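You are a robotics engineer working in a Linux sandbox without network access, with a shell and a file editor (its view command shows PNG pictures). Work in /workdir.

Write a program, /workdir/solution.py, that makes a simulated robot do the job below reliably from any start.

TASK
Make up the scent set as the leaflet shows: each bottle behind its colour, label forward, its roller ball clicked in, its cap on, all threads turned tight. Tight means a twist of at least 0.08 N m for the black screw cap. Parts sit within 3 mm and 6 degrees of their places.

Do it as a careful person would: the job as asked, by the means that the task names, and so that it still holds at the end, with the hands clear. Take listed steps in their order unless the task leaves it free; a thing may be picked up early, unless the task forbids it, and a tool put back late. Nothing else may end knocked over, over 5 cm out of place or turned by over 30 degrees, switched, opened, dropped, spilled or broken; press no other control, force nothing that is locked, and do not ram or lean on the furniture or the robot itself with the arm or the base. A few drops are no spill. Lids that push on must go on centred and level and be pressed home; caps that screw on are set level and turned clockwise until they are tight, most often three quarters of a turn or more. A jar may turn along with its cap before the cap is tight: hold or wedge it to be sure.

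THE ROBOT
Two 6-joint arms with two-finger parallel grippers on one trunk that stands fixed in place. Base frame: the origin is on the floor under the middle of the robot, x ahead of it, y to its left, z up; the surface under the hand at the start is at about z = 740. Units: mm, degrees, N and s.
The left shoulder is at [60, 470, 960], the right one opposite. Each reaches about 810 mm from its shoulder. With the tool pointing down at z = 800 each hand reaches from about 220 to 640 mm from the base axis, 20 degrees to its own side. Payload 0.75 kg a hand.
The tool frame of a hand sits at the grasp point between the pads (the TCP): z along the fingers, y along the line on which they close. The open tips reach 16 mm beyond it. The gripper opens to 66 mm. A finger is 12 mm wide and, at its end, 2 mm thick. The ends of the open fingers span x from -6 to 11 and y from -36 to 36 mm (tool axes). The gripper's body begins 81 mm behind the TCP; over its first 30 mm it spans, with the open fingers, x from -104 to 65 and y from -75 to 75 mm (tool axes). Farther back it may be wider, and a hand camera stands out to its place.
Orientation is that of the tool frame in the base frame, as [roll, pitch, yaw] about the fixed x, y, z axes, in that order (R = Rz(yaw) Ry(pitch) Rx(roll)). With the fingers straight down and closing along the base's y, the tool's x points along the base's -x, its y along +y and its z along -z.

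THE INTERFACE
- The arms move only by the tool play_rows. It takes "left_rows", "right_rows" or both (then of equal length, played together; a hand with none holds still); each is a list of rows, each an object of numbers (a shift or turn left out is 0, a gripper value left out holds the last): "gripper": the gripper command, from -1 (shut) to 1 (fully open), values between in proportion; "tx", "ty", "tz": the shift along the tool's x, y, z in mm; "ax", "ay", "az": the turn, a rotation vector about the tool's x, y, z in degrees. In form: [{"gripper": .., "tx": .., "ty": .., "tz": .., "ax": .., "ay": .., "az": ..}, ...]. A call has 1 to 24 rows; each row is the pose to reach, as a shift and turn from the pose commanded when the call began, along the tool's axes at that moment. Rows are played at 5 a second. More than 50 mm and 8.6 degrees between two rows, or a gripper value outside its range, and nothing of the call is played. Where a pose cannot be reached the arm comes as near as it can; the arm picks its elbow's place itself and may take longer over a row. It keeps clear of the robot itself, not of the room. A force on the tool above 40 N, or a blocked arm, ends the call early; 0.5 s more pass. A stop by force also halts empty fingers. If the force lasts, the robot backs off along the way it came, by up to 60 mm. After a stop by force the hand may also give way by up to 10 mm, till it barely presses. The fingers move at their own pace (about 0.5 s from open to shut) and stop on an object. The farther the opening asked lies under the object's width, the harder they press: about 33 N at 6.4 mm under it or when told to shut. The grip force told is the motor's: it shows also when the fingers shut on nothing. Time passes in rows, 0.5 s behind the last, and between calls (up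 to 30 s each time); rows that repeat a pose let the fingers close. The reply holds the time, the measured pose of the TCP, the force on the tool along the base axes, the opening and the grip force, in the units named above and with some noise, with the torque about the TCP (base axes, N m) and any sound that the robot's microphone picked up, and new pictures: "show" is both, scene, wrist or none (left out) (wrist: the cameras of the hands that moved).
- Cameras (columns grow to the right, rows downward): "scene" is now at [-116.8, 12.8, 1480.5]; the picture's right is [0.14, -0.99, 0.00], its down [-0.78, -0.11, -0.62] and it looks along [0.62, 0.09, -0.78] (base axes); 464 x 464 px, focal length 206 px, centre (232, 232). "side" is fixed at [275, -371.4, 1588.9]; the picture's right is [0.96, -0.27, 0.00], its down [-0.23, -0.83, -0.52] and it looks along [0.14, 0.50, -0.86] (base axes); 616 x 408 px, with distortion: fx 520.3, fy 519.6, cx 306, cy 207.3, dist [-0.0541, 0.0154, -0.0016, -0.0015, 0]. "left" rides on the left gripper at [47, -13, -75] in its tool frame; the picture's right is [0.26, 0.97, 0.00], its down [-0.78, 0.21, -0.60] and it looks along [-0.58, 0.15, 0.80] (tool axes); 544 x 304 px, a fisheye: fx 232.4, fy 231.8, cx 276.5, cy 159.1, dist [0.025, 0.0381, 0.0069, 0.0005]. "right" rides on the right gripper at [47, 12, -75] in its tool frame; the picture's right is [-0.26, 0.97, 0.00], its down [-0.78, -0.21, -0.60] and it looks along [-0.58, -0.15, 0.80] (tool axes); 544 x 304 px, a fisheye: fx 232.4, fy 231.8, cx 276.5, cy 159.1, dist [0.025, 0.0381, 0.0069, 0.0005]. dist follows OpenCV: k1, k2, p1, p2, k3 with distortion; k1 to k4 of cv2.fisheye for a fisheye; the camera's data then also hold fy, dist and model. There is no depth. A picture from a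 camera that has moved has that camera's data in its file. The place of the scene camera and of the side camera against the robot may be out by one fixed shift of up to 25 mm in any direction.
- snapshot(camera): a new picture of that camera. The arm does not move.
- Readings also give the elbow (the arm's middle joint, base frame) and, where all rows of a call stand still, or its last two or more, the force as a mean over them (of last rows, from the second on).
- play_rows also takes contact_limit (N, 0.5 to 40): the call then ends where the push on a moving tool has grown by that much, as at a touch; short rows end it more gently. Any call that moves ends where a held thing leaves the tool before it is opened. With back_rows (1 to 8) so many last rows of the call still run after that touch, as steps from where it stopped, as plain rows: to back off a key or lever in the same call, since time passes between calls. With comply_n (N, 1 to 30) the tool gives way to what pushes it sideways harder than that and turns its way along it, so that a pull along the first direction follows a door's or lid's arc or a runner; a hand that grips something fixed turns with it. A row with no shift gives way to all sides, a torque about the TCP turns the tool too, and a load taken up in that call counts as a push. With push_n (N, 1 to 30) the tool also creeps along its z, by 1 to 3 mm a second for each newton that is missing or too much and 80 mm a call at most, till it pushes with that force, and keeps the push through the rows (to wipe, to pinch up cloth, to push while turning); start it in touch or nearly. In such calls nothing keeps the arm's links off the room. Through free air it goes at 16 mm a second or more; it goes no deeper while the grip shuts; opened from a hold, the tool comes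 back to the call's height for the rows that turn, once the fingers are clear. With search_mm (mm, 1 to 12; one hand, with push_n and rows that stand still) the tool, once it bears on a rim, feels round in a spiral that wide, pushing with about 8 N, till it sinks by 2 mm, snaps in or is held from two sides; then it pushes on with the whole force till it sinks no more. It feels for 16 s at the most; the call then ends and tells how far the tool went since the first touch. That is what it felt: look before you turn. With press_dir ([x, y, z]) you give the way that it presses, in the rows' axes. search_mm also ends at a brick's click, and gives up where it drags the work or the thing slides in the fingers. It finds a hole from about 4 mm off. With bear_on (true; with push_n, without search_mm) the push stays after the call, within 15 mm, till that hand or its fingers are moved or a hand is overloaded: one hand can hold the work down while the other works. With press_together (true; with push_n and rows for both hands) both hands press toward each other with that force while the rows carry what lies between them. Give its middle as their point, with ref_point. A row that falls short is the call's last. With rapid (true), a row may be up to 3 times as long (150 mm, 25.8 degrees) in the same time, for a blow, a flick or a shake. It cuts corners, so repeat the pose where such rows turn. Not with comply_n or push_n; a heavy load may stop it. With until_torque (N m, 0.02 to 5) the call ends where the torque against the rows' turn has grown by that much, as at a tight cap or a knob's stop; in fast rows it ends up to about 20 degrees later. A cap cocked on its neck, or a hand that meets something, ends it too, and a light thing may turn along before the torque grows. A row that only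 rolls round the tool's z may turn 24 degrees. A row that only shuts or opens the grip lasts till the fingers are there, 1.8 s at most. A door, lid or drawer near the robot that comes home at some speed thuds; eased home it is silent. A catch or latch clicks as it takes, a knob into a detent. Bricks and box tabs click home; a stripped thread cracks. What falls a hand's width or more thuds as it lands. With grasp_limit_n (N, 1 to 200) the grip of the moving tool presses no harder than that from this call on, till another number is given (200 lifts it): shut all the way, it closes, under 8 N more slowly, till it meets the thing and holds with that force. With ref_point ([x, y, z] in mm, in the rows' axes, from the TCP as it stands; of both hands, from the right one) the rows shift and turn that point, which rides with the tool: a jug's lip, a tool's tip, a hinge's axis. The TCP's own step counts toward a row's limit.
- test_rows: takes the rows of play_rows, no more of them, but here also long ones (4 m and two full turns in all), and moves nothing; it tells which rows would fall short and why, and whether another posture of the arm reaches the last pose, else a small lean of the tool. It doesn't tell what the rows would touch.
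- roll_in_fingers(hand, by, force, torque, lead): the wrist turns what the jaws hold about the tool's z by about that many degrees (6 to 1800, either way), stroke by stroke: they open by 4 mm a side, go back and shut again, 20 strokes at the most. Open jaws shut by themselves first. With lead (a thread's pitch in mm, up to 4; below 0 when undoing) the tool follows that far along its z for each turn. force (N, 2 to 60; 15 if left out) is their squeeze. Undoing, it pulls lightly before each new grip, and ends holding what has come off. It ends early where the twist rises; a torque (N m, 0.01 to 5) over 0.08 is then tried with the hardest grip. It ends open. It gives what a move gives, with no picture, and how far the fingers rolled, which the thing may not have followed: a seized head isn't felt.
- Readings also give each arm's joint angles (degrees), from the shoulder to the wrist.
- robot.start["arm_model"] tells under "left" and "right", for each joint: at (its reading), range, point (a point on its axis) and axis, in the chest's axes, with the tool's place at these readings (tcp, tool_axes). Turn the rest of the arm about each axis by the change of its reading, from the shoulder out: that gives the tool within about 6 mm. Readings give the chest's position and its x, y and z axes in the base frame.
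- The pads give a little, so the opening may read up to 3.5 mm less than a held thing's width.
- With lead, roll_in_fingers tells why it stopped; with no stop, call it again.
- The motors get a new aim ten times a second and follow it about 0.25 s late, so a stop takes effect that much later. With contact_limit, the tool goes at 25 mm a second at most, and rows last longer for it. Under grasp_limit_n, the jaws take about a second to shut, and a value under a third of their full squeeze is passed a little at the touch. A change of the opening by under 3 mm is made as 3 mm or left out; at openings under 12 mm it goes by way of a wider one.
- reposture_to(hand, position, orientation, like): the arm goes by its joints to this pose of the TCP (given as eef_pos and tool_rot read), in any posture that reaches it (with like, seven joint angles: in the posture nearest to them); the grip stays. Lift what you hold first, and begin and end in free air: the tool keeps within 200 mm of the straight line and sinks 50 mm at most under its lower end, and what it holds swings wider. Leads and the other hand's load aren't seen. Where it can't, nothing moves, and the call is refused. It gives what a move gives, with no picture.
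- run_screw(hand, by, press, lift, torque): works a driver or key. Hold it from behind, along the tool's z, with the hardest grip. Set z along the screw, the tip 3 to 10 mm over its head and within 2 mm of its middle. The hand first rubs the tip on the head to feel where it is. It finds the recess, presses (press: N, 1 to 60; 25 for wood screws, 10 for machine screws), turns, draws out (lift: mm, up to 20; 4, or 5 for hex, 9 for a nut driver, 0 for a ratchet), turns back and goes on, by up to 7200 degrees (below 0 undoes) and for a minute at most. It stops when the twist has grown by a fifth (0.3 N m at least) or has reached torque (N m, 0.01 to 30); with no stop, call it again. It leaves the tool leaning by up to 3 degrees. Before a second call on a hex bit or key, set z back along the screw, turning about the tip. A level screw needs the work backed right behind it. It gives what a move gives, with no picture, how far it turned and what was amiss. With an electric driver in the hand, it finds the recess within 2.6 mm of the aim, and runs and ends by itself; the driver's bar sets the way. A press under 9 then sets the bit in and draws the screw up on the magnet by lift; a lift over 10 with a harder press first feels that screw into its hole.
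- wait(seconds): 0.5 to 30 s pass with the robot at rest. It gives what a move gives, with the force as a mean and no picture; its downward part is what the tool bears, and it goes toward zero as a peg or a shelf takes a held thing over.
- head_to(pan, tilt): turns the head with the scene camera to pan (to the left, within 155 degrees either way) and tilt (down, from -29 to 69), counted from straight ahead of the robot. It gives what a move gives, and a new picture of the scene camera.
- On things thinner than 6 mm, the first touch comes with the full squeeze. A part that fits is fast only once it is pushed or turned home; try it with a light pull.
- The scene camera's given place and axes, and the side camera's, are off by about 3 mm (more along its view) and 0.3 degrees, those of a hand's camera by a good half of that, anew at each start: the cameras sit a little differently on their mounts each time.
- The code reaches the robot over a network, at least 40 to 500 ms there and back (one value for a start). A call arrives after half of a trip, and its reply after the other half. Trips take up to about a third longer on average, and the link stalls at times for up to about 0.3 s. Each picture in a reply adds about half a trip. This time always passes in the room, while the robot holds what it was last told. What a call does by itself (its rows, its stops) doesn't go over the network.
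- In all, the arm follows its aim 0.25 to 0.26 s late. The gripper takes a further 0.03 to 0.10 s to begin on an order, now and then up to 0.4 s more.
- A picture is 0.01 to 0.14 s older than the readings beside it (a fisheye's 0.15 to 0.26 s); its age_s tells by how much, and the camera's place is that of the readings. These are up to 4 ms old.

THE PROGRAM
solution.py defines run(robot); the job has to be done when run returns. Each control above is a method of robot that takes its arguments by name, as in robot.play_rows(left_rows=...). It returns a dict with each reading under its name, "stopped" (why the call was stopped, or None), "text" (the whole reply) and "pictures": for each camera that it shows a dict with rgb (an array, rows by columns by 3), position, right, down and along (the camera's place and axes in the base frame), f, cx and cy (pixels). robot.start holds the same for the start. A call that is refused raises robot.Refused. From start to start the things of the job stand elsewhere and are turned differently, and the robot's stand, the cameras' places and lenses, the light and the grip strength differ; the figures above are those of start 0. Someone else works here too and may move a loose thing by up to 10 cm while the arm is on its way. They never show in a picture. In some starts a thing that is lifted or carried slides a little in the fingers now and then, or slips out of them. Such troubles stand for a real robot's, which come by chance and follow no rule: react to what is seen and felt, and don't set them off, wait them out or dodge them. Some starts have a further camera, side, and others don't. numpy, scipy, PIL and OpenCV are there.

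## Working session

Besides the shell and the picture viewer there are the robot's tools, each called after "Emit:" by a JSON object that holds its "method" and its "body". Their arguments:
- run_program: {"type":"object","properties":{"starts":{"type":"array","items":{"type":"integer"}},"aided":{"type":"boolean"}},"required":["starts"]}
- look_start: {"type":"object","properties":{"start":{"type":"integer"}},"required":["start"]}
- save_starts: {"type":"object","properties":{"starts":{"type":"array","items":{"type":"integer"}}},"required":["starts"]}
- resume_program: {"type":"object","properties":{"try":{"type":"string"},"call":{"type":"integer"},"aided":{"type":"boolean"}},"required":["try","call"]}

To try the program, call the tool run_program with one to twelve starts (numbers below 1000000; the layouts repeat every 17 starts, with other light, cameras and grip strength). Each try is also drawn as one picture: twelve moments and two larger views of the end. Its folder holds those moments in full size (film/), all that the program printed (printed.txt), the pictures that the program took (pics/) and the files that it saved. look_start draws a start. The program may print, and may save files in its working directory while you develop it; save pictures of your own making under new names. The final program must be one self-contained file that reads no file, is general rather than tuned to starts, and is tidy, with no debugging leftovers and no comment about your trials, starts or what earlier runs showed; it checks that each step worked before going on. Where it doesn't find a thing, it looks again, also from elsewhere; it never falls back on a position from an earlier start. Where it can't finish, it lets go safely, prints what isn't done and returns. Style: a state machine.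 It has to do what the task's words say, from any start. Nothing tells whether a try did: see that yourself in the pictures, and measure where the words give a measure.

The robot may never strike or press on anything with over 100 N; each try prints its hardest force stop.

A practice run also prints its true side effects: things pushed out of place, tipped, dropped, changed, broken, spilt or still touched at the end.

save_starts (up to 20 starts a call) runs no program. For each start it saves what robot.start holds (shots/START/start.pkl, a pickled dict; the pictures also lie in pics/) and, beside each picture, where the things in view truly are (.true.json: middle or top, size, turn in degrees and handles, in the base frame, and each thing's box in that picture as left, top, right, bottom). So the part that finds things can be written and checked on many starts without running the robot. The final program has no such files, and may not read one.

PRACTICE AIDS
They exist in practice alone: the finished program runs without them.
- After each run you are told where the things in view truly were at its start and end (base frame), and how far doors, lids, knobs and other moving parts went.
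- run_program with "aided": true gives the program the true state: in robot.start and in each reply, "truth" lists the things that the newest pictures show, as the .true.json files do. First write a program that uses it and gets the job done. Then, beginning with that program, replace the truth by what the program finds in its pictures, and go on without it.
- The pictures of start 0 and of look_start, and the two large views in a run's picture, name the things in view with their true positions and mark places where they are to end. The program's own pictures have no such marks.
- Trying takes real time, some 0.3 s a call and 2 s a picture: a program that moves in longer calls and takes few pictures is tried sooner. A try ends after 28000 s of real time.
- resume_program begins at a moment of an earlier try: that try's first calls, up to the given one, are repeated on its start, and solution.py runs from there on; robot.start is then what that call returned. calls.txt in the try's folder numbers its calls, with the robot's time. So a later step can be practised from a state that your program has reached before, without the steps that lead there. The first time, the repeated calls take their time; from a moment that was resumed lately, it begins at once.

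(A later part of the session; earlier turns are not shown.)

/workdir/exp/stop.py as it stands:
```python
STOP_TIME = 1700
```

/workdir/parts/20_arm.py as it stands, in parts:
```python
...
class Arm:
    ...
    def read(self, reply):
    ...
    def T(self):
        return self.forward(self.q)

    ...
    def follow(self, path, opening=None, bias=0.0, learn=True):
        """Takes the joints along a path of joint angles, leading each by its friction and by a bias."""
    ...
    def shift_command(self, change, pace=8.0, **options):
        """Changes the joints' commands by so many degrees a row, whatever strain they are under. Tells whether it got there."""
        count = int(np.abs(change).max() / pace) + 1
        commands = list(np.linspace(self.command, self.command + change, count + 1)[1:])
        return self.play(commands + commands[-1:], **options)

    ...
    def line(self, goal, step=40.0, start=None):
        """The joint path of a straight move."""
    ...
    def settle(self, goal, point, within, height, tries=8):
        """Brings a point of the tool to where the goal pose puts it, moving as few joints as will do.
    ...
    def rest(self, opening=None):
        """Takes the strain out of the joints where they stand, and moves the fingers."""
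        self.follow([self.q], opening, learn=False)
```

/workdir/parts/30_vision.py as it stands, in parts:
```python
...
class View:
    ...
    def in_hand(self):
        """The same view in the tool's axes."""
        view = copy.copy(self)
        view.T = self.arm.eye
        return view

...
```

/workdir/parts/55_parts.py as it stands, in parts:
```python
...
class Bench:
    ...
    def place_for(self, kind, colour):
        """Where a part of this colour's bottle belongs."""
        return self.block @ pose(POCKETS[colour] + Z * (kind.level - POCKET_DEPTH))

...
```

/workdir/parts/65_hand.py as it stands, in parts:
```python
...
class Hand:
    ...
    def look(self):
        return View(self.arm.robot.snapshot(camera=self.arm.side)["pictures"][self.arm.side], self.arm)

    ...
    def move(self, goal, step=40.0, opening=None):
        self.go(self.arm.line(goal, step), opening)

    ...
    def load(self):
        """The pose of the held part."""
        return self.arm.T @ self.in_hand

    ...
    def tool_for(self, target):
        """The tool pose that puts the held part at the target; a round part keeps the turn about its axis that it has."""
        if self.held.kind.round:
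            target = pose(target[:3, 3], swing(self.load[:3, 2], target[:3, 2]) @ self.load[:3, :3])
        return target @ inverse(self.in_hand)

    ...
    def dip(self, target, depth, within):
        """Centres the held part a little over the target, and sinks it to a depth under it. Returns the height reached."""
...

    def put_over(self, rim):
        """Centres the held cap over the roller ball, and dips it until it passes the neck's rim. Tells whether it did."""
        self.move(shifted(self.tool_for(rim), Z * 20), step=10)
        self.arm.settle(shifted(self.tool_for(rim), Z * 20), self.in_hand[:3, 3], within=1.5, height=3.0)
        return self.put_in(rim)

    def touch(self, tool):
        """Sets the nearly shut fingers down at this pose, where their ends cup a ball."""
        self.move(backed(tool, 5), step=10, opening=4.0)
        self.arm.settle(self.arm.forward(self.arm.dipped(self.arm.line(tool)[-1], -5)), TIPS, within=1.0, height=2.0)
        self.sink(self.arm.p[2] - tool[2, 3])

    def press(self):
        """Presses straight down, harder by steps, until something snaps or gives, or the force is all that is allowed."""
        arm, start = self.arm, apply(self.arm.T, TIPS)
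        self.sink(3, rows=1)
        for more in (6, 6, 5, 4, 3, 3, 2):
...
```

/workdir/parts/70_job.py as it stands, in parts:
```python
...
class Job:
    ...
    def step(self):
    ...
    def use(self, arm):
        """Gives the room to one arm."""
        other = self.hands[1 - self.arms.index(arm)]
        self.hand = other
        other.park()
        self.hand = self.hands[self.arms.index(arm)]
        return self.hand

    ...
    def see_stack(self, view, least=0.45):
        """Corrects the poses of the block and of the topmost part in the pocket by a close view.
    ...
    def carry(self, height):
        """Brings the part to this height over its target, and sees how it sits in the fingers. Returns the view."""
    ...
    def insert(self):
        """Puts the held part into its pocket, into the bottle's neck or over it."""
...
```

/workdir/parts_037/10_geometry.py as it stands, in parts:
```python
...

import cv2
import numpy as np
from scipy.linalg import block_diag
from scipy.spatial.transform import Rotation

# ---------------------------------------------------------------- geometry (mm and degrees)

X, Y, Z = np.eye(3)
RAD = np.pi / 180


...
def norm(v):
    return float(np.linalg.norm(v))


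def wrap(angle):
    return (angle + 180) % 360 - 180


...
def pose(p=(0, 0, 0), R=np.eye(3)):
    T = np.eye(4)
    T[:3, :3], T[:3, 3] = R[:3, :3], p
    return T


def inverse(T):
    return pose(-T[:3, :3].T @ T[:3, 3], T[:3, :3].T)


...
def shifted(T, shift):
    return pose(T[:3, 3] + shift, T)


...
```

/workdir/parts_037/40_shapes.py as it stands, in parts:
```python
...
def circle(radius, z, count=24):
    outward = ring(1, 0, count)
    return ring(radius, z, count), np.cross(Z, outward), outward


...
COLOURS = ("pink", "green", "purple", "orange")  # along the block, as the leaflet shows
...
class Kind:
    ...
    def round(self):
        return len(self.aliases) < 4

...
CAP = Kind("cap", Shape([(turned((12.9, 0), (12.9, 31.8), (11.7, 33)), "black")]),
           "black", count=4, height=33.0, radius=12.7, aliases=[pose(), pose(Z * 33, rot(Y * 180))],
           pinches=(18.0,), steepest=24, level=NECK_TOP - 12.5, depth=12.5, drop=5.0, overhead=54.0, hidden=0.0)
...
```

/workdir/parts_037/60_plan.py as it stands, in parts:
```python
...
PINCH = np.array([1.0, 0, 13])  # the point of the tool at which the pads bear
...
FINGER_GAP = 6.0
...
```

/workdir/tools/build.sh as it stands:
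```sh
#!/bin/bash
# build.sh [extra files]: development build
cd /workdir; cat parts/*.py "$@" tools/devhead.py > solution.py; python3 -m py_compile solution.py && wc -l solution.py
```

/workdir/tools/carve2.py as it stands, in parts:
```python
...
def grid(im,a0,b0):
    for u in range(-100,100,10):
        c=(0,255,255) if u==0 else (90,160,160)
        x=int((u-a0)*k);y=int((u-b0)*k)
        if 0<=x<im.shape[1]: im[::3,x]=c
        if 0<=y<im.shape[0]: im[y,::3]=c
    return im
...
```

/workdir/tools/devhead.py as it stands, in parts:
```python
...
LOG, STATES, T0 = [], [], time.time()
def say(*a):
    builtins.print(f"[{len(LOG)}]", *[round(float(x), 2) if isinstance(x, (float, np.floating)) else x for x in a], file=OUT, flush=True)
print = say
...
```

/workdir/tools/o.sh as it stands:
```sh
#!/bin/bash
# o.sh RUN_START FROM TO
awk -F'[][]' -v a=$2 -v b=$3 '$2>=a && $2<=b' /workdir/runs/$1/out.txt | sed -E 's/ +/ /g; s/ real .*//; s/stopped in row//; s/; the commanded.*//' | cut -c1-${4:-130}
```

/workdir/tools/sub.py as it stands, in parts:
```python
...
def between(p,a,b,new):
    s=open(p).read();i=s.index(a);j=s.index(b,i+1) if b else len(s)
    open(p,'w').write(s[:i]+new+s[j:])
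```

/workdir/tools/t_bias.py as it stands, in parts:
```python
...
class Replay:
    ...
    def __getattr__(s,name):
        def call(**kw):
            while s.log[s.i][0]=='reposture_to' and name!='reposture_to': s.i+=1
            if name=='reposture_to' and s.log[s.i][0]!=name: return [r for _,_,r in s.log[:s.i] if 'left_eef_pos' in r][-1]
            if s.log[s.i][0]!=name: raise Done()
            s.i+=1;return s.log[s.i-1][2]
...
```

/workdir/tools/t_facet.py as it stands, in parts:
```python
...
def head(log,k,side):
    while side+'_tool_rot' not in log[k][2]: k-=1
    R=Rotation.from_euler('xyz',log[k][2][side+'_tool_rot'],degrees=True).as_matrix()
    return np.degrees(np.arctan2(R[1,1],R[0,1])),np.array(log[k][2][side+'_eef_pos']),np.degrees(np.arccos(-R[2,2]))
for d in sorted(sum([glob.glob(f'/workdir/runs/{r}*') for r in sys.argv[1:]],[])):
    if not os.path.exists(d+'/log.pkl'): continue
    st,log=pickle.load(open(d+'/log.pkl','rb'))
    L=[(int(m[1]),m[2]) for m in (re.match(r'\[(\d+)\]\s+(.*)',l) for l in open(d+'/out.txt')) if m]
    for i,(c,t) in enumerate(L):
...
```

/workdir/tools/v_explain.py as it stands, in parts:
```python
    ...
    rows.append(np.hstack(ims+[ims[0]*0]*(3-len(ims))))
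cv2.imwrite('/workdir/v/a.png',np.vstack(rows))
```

```bash
cd /workdir && cat > tools/t_capdip.py <<'E'
import pickle,glob,os,re,numpy as np,sys
from scipy.spatial.transform import Rotation
rows=[]
for d in sorted(glob.glob('/workdir/runs/043*')):
    st,log=pickle.load(open(d+'/log.pkl','rb'))
    L=[(int(m[1]),m[2]) for m in (re.match(r'\[(\d+)\]\s+(.*)',l) for l in open(d+'/out.txt')) if m]
    kind=None
    for c,t in L:
        if t.startswith('took'): kind=t.split()[1];n=0
        if t.startswith('stack'): stack=np.array(re.findall(r'\[(.*?)\]',t)[0].split(),float)
        if t.startswith('dipped') and kind=='cap':
            p=np.array(re.findall(r'\[(.*?)\]',t)[0].split(),float);k,kw,r=log[c-1];s='right' if 'right_rows' in kw else 'left'
            R=Rotation.from_euler('xyz',r[s+'_tool_rot'],degrees=True).as_matrix()
            h=np.arctan2(R[1,0],R[0,0]);M=np.array([[np.cos(h),np.sin(h)],[-np.sin(h),np.cos(h)]])
            rows.append((d[-3:],c,n,p[2]<-2.5,p[:2],M@p[:2],p[2],np.degrees(h),np.degrees(np.arcsin(R[2,0])),s,stack[:2]));n+=1
first=[r for r in rows if r[2]==0]
print(len(rows),len(first),sum(r[3] for r in first))
import matplotlib; matplotlib.use('Agg'); import matplotlib.pyplot as plt
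f,a=plt.subplots(1,2,figsize=(11,5.5))
for ax,j in zip(a,(4,5)):
    for r in rows: ax.plot(*r[j],('g' if r[3] else 'r')+('o' if r[2]==0 else 'x'))
    ax.set_aspect('equal');ax.grid();ax.set_xlim(-3,3);ax.set_ylim(-3,3)
plt.savefig('/workdir/v/a.png',dpi=80)
E
python3 tools/t_capdip.py 2>&1 | tail -3
```

```text
    import matplotlib; matplotlib.use('Agg'); import matplotlib.pyplot as plt
    ^^^^^^^^^^^^^^^^^
ModuleNotFoundError: No module named 'matplotlib'
```

```bash
cd /workdir && python3 - <<'E'
s=open('tools/t_capdip.py').read()
s=s[:s.index('import matplotlib')]+'''
import cv2
im=np.full((420,840,3),255,np.uint8)
for o,j in ((210,4),(630,5)):
    for q in (1,2): cv2.circle(im,(o,210),70*q,(200,200,200))
    cv2.line(im,(o,0),(o,420),(200,200,200));cv2.line(im,(o-200,210),(o+200,210),(200,200,200))
    for r in rows: cv2.circle(im,(int(o+70*r[j][0]),int(210-70*r[j][1])),5 if r[2]==0 else 3,(0,160,0) if r[3] else (0,0,255),-1 if r[2]==0 else 1)
cv2.imwrite('/workdir/v/a.png',im)
print(np.round([r[6] for r in first],1))
'''
open('tools/t_capdip.py','w').write(s)
E
python3 tools/t_capdip.py
```

```text
103 49 28
[ -4.9  -5.    0.5  -0.7  -4.   -1.   -5.2  -5.5  -4.7  -0.3   1.   -4.
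  -3.7  -0.5  -1.2  -5.4  -4.4  -5.2  -3.3  -5.5  -4.7  -0.    0.3  -3.9
  -5.2  -0.1  -0.3  -0.2  -5.   -0.9  -5.6  -9.4  -5.1  -4.9  -1.2   0.2
   0.2  -4.   -4.9  -0.1 -10.2  -4.3  -1.4  -1.5  -6.5   0.2  -0.6  -5.
  -4.6]
```

View /workdir/v/a.png

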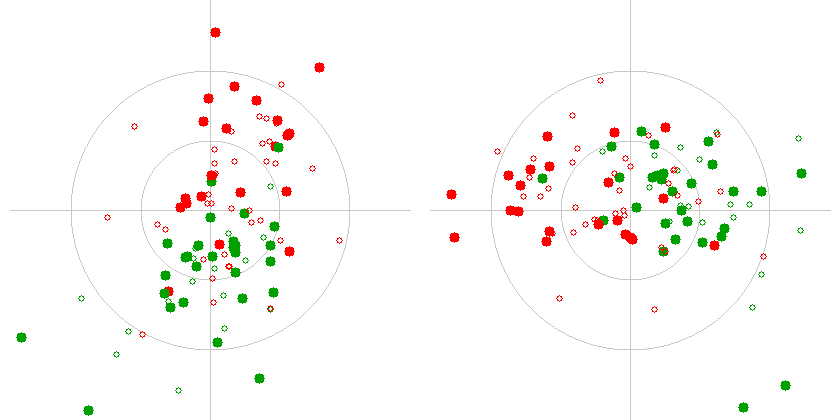

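```bash
cd /workdir && python3 - <<'E'
import sys; sys.path.insert(0,'tools')
from sub import *
between('parts/65_hand.py','    def put_over(self, rim):','    def touch(self, tool):','''    def put_over(self, rim):
        """Lowers the held cap over the roller ball and lets it slip onto the neck. Tells whether it got there.

        It is let go just above the neck's rim, on which it could jam if it were pushed past it.
        """
        arm, aim = self.arm, shifted(rim, 0.8 * self.arm.T[:3, 0])  # a held cap seems that much nearer to the camera than it is
        self.move(shifted(self.tool_for(aim), Z * 20), step=10)
        arm.settle(shifted(self.tool_for(aim), Z * 20), self.in_hand[:3, 3], within=2.0, height=3.0)
        height = self.dip(shifted(aim, Z * 4), 0, within=0.7)
        print("  lowered", self.load[:3, 3] - aim[:3, 3], arm.push, round(self.lean))
        if height > 5:
            return False
        arm.shift_command(np.zeros(6), opening=arm.width + 2 * FINGER_GAP + 2)
        return True

''')
E
cat tools/sub.py; grep -n -A22 "def put_over" parts/65_hand.py; grep -n "^COLOURS" parts/*.py
```

```text
def sub(p,*pairs):
    s=open(p).read()
    for a,b in pairs:
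        assert a in s,(p,a)
        s=s.replace(a,b)
    open(p,'w').write(s)
def between(p,a,b,new):
    s=open(p).read();i=s.index(a);j=s.index(b,i+1) if b else len(s)
    open(p,'w').write(s[:i]+new+s[j:])
182:    def put_over(self, rim):
183-        """Lowers the held cap over the roller ball and lets it slip onto the neck. Tells whether it got there.
184-
185-        It is let go just above the neck's rim, on which it could jam if it were pushed past it.
186-        """
187-        arm, aim = self.arm, shifted(rim, 0.8 * self.arm.T[:3, 0])  # a held cap seems that much nearer to the camera than it is
188-        self.move(shifted(self.tool_for(aim), Z * 20), step=10)
189-        arm.settle(shifted(self.tool_for(aim), Z * 20), self.in_hand[:3, 3], within=2.0, height=3.0)
190-        height = self.dip(shifted(aim, Z * 4), 0, within=0.7)
191-        print("  lowered", self.load[:3, 3] - aim[:3, 3], arm.push, round(self.lean))
192-        if height > 5:
193-            return False
194-        arm.shift_command(np.zeros(6), opening=arm.width + 2 * FINGER_GAP + 2)
195-        return True
196-
197-    def touch(self, tool):
198-        """Sets the nearly shut fingers down at this pose, where their ends cup a ball."""
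199-        self.move(backed(tool, 5), step=10, opening=4.0)
200-        self.arm.settle(self.arm.forward(self.arm.dipped(self.arm.line(tool)[-1], -5)), TIPS, within=1.0, height=2.0)
201-        self.sink(self.arm.p[2] - tool[2, 3])
202-
203-    def press(self):
204-        """Presses straight down, harder by steps, until something snaps or gives, or the force is all that is allowed."""
parts/40_shapes.py:131:COLOURS = ("pink", "green", "purple", "orange")  # along the block, as the leaflet shows
```

```bash
cd /workdir && sed -i 's/        if height > 5:\r\?$/        if height > 7:/' parts/65_hand.py && cat > exp/stress.py <<'E'

def experiment(job, rec):
    seed = int(abs(rec.start["left_eef_pos"][0]) * 10 + abs(rec.start["right_eef_pos"][1]) * 1000)
    rng = np.random.default_rng(seed); colour = COLOURS[seed % 4]
    job.given_up = set(COLOURS) - {colour}
    while job.state and not (job.state == "insert" and job.kind is CAP):
        say("==", job.state, job.colour); job.step()
    hand, arm, part, stack = job.hand, job.hand.arm, job.part, job.bench.stacks[colour]
    def truth():
        T = next(d for k, kw, d in LOG[::-1] if k == "snapshot")["truth"]
        b = next(t for t in T if colour in t["name"])
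        cap = min((t for t in T if "cap" in t["name"]), key=lambda t: norm(np.subtract(t["centre"], b["centre"])), default=None)
        return cap, b
    for i in range(60):
        if time.time() - T0 > 5400: break
        job.see_stack(job.carry(CAP.overhead))
        cap, b = truth()
        if b["centre"][2] > 790: say("STRESS bottle lifted", cap, b); return
        rim = shifted(job.bench.place_for(CAP, colour), Z * CAP.depth); rim[:2, 3] = stack[-1].T[:2, 3]
        high = 4 * (i % 2)
        ok = hand.put_over(shifted(rim, Z * high))
        at = hand.load[:3, 3] - rim[:3, 3]; grip = inverse(hand.in_hand); load = hand.load; hand.held = None
        rec.wait(seconds=0.5)
        hand.look(); after, b = truth()
        say("STRESS", i, high, ok, arm.T[:3, :2].T @ (at * [1, 1, 0]), at[2], wrap(cap["yaw"] - b["yaw"]), *((after["centre"][2], after["tilt"], wrap(after["yaw"] - cap["yaw"])) if after else ()))
        if not after or after["tilt"] > 15 or abs(after["centre"][2] - 839) > 5: say("EVENT", after); return
        part.T = pose([*rim[:2, 3], rim[2, 3] - CAP.drop], load)
        tool = part.T @ job.move.grip; tool = pose(tool[:3, 3], arm.T)
        hand.move(tool, step=9); arm.settle(tool, PINCH, within=1.2, height=2.5); arm.rest(0)
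        arm.shift_command(-arm.clockwise * 30)
        in_hand = inverse(tool) @ part.T
        arm.follow(arm.line(shifted(arm.T, Z * 25), 5), learn=False)
        hand.held, hand.held_width, hand.in_hand = part, arm.width, in_hand
        LOG[:] = [(k, kw, {**d, "pictures": {}}) for k, kw, d in LOG]
E
tools/build.sh exp/stress.py
```

```text
2404 solution.py
```

Emit:
{"method": "run_program", "body": {"starts": [360,243], "aided": true}}

```text
start 360: the program ran to its end; ended at 248 s after 157 calls; force stops 0; side effects: scent cap0 is still touched; picture: runs/045_start360/film.png
truly, at the start (base frame, mm): marble tester block middle [453.0, 154.0, 769.0], turned -143.0 degrees; pink scent bottle middle [426.0, 367.0, 790.0], turned 53.0 degrees; green scent bottle middle [522.0, 305.0, 790.0], turned 70.0 degrees; purple scent bottle middle [444.0, 307.0, 790.0], turned -79.0 degrees; orange scent bottle middle [532.0, 385.0, 790.0], turned -92.0 degrees; roller ball middle [434.0, -49.0, 768.0], turned -88.0 degrees; black screw cap middle [426.0, -114.0, 769.0], turned -88.0 degrees; roller ball middle [478.0, -47.0, 768.0], turned -88.0 degrees; black screw cap middle [477.0, -124.0, 769.0], turned -88.0 degrees; roller ball middle [522.0, -46.0, 768.0], turned -88.0 degrees; black screw cap middle [526.0, -111.0, 769.0], turned -88.0 degrees; roller ball middle [566.0, -45.0, 768.0], turned -88.0 degrees; black screw cap middle [577.0, -121.0, 769.0], turned -88.0 degrees; blue work board middle [494.0, 133.0, 752.0], turned -88.0 degrees; scent set leaflet middle [709.0, 114.0, 873.0], turned -89.0 degrees
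truly, at the end (base frame, mm): marble tester block middle [265.0, -23.0, 757.0], turned -91.0 degrees; pink scent bottle middle [426.0, 367.0, 790.0], turned 53.0 degrees; green scent bottle middle [274.0, 3.0, 836.0], turned -115.0 degrees; purple scent bottle middle [444.0, 307.0, 790.0], turned -79.0 degrees; orange scent bottle middle [532.0, 384.0, 790.0], turned -92.0 degrees; roller ball middle [276.0, 4.0, 878.0], turned -112.0 degrees; black screw cap middle [276.0, 4.0, 885.0], turned -50.0 degrees; roller ball middle [477.0, -47.0, 768.0], turned -88.0 degrees; black screw cap middle [477.0, -124.0, 769.0], turned -88.0 degrees; roller ball middle [521.0, -46.0, 768.0], turned -88.0 degrees; black screw cap middle [526.0, -111.0, 769.0], turned -88.0 degrees; roller ball middle [565.0, -45.0, 768.0], turned -88.0 degrees; black screw cap middle [577.0, -122.0, 769.0], turned -88.0 degrees; blue work board middle [494.0, 133.0, 752.0], turned -88.0 degrees; towel middle [661.0, 575.0, 766.0], its own corners [[669.0, 482.0, 743.0], [723.0, 571.0, 743.0], [710.0, 688.0, 743.0], [610.0, 495.0, 773.0]], 20% lying open; scent set leaflet middle [709.0, 114.0, 873.0], turned -89.0 degrees

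start 243: the program ran to its end; ended at 294 s after 149 calls; force stops 0; side effects: scent cap0 is still touched; picture: runs/045_start243/film.png
truly, at the start (base frame, mm): marble tester block middle [419.0, 76.0, 770.0], turned -112.0 degrees; pink scent bottle middle [433.0, 325.0, 790.0], turned -95.0 degrees; green scent bottle middle [516.0, 249.0, 790.0], turned 27.0 degrees; purple scent bottle middle [436.0, 250.0, 790.0], turned -79.0 degrees; orange scent bottle middle [517.0, 347.0, 790.0], turned -115.0 degrees; roller ball middle [428.0, -106.0, 768.0], turned -88.0 degrees; black screw cap middle [422.0, -171.0, 769.0], turned -88.0 degrees; roller ball middle [472.0, -104.0, 768.0], turned -88.0 degrees; black screw cap middle [472.0, -181.0, 769.0], turned -88.0 degrees; roller ball middle [516.0, -102.0, 768.0], turned -88.0 degrees; black screw cap middle [522.0, -167.0, 769.0], turned -88.0 degrees; roller ball middle [560.0, -101.0, 768.0], turned -88.0 degrees; black screw cap middle [572.0, -177.0, 769.0], turned -88.0 degrees; blue work board middle [487.0, 77.0, 752.0], turned -88.0 degrees
truly, at the end (base frame, mm): marble tester block middle [279.0, -15.0, 757.0], turned -89.0 degrees; pink scent bottle middle [433.0, 325.0, 790.0], turned -95.0 degrees; green scent bottle middle [515.0, 249.0, 790.0], turned 27.0 degrees; purple scent bottle middle [289.0, -44.0, 835.0], turned -114.0 degrees; orange scent bottle middle [517.0, 347.0, 790.0], turned -115.0 degrees; roller ball middle [289.0, -44.0, 876.0], turned -144.0 degrees; black screw cap middle [289.0, -44.0, 884.0], turned -51.0 degrees; roller ball middle [472.0, -104.0, 768.0], turned -88.0 degrees; black screw cap middle [472.0, -181.0, 769.0],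 turned -88.0 degrees; roller ball middle [516.0, -102.0, 768.0], turned -88.0 degrees; black screw cap middle [522.0, -167.0, 769.0], turned -88.0 degrees; roller ball middle [560.0, -101.0, 768.0], turned -88.0 degrees; black screw cap middle [572.0, -177.0, 769.0], turned -88.0 degrees; blue work board middle [487.0, 77.0, 752.0], turned -88.0 degrees; towel middle [650.0, 519.0, 766.0], its own corners [[659.0, 427.0, 743.0], [712.0, 516.0, 743.0], [698.0, 634.0, 743.0], [600.0, 440.0, 773.0]], 20% lying open
```

```bash
cd /workdir && sed -e "s/kind=='cap'/kind=='roller'/; s#runs/043\*#runs/0[34][237]*#; s/p\[2\]<-2.5/p[2]<-3.3/; s/^print(np.round.*//" tools/t_capdip.py > /tmp/r.py && python3 /tmp/r.py; tools/o.sh 043_start308 245 300 110 | grep -E "dipped|stack|took"; tools/o.sh 043_start316 560 575 110;  tools/o.sh 043_start246 308 322 110
```

```text
233 134 91
[252] dipped [-0.53 2.59 0.66] [0. 0. 0.] 12.3 13
[256] dipped [0.15 0.29 0.13] [ 0.18 -0.7 0. ] 10.3 14
[260] dipped [-0.31 -0.15 0.16] [-0.12 -1.29 0. ] 10.5 12
[266] dipped [1.01 0.16 0.25] [ 0.9 -1.65 0. ] 10.9 12
[269] stack green bottle 0.98 [-0.55 0.24 0. ]
[274] dipped [ 0.58 -2.3 -0.2 ] [ 0.05 -2.44 0. ] 12.0 12
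[280] dipped [-1.88 0.86 0.43] [-1.15 -0.34 0. ] 12.4 12
[283] dipped [-0.21 -0.44 -0.02] [-0.35 -1.93 0. ] 10.6 11
[287] dipped [-0.25 0.97 0.17] [0.05 0.12 0. ] 12.0 11
[290] stack green bottle 1.0 [-0.37 -0.05 0. ]
[296] dipped [-0.82 -0.54 -0.22] [-0.86 -2.01 0. ] 8.8 10
[300] dipped [ 1.27 -1.12 -0.25] [ 1.08 -2.19 0. ] 10.8 10
[560] == screw_cap orange t=963
[562] block 0.87 [ 0.19 0.19 0.23 -0. -0. -0.12]
[562] stack cap 0.79 [-0.97 -0.29 4.4 ]
[568] STOPPED play_rows  17 (right hand): the held thing left the tool
[568] Trouble in screw_cap: the right arm fell short:  17 (right hand): the held thing left the tool
[568] == recover orange t=982
[571] == choose orange t=986
[571] == screw_cap orange t=986
[575] block 0.84 [ 0.13 -1.96 -0.01 0. -0. 0.08]
[575] stack cap 0.56 [-0.89 0.64 4.38]
[313] press [ 0.72 1.2 -0.4 ] 8.4 4.7 
[314] press [ 0.93 1.06 -0.69] 14.0 4.7 
[315] press [ 2.61 0.65 -2.68] 17.2 6.8 
[316] HEARD snap
[316] press [ 2.53 0.38 -3.68] 22.4 6.8 snap
[317] STOPPED play_rows  2 (right hand): the held thing left the tool
[317] Trouble in click_roller: the right arm fell short:  2 (right hand): the held thing left the tool
[317] == recover orange t=576
[320] == choose orange t=580
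[320] == click_roller orange t=580
[322] block 0.92 [ 0.11 -0.65 0.15 0. -0. -0.03]
[322] stack roller ball 0.73 [-1.05 0.06 0.39]
```

View /workdir/v/a.png

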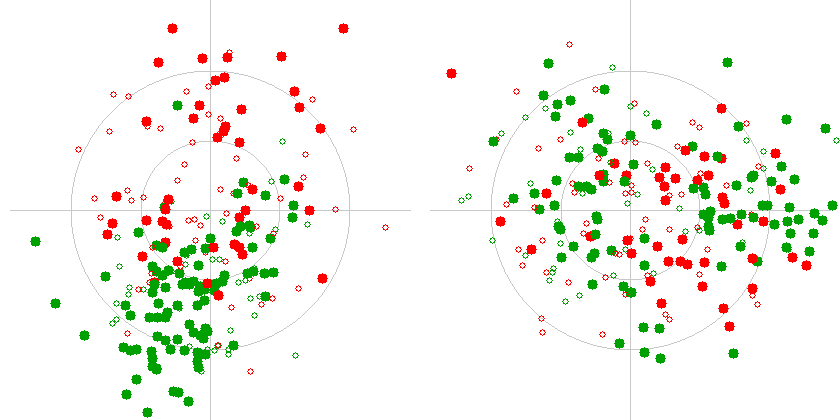

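```bash
cd /workdir && cat > tools/t_capdip.py <<'E'
import pickle,glob,os,re,numpy as np,sys,cv2
from scipy.spatial.transform import Rotation
rows=[]
for d in sorted(glob.glob('/workdir/runs/0[34][237]*')):
    st,log=pickle.load(open(d+'/log.pkl','rb'))
    L=[(int(m[1]),m[2]) for m in (re.match(r'\[(\d+)\]\s+(.*)',l) for l in open(d+'/out.txt')) if m]
    kind=None
    for c,t in L:
        if t.startswith('took'): kind=t.split()[1];n=0
        if t.startswith('dipped') and kind in('cap','roller'):
            p=np.array(re.findall(r'\[(.*?)\]',t)[0].split(),float);k,kw,r=log[c-1];s='right' if 'right_rows' in kw else 'left'
            R=Rotation.from_euler('xyz',r[s+'_tool_rot'],degrees=True).as_matrix()
            v=np.array(r[s+'_eef_pos'])-[60,470 if s=='left' else -470,960];v[2]=825-960
            u=v[:2]/np.linalg.norm(v[:2]);p[:2]+=u*p[2]*v[2]/np.linalg.norm(v[:2])
            h=np.arctan2(R[1,0],R[0,0]);M=np.array([[np.cos(h),np.sin(h)],[-np.sin(h),np.cos(h)]])
            rows.append((kind,n,p[2]<-2.9,p[:2],M@p[:2]));n+=1
im=np.full((640,640,3),255,np.uint8)
for y,kind in ((160,'cap'),(480,'roller')):
  for o,j in ((160,3),(480,4)):
    for q in (1,2): cv2.circle(im,(o,y),55*q,(200,200,200))
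    cv2.line(im,(o,y-150),(o,y+150),(200,200,200));cv2.line(im,(o-150,y),(o+150,y),(200,200,200))
    S=[r for r in rows if r[0]==kind and r[1]==0]
    print(kind,j,np.median([r[j] for r in S if r[2]],0).round(2),np.median([r[j] for r in S if not r[2]],0).round(2))
    for r in rows:
        if r[0]==kind: cv2.circle(im,(int(o+55*r[j][0]),int(y-55*r[j][1])),4 if r[1]==0 else 2,(0,160,0) if r[2] else (0,0,255),-1 if r[1]==0 else 1)
cv2.imwrite('/workdir/v/a.png',im)
E
python3 tools/t_capdip.py
```

```text
cap 3 [0.59 0.43] [0.32 0.85]
cap 4 [-0.6   0.53] [-1.08  0.01]
roller 3 [0.38 0.54] [0.18 0.62]
roller 4 [ 0.09 -0.07] [ 0.51 -0.12]
```

View /workdir/v/a.png

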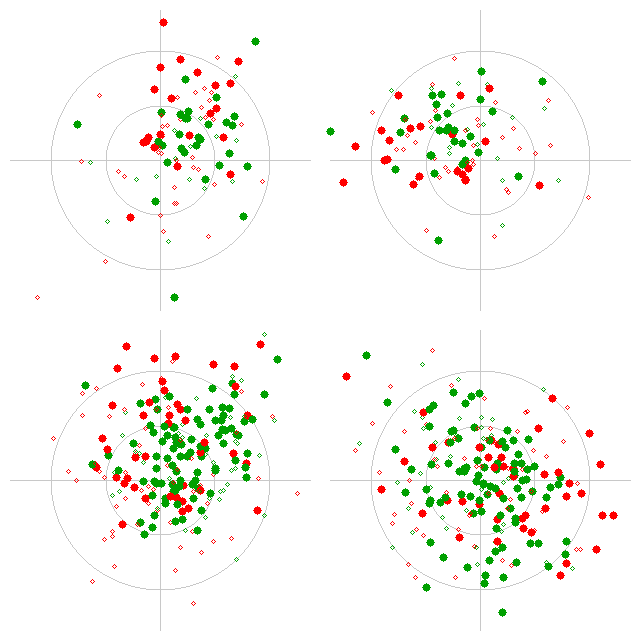

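```bash
cd /workdir && python3 - <<'E'
import sys; sys.path.insert(0,'tools')
from sub import *
between('parts/65_hand.py','    def put_over(self, rim):','    def touch(self, tool):','''    def put_over(self, rim):
        """Lowers the held cap over the roller ball and lets it slip onto the neck. Tells whether it got there.

        It is let go just above the neck's rim, on which it could jam if it were pushed past it.
        """
        arm = self.arm
        self.move(shifted(self.tool_for(rim), Z * 20), step=10)
        arm.settle(shifted(self.tool_for(rim), Z * 20), self.in_hand[:3, 3], within=2.0, height=3.0)
        height = self.dip(shifted(rim, Z * 3.5), 0, within=0.8)
        print("  lowered", self.load[:3, 3] - rim[:3, 3], arm.push, round(self.lean))
        if height > 7:
            return False
        arm.shift_command(np.zeros(6), opening=arm.width + 2 * FINGER_GAP + 2)
        return True

''')
E
tools/build.sh exp/stop.py; grep lowered runs/045*/out.txt | cut -c1-120; rm -rf runs/044* runs/045* runs/029* runs/030* runs/031*; df -h /workdir | tail -1
```

```text
2371 solution.py
runs/045_start243/out.txt:[138]   lowered [-0.52 -1.25  2.12] -0.6 1
runs/045_start360/out.txt:[145]   lowered [0.58 0.87 5.06] 3.1 1
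/dev/vda        252G  4.2G   78G   6% /
```

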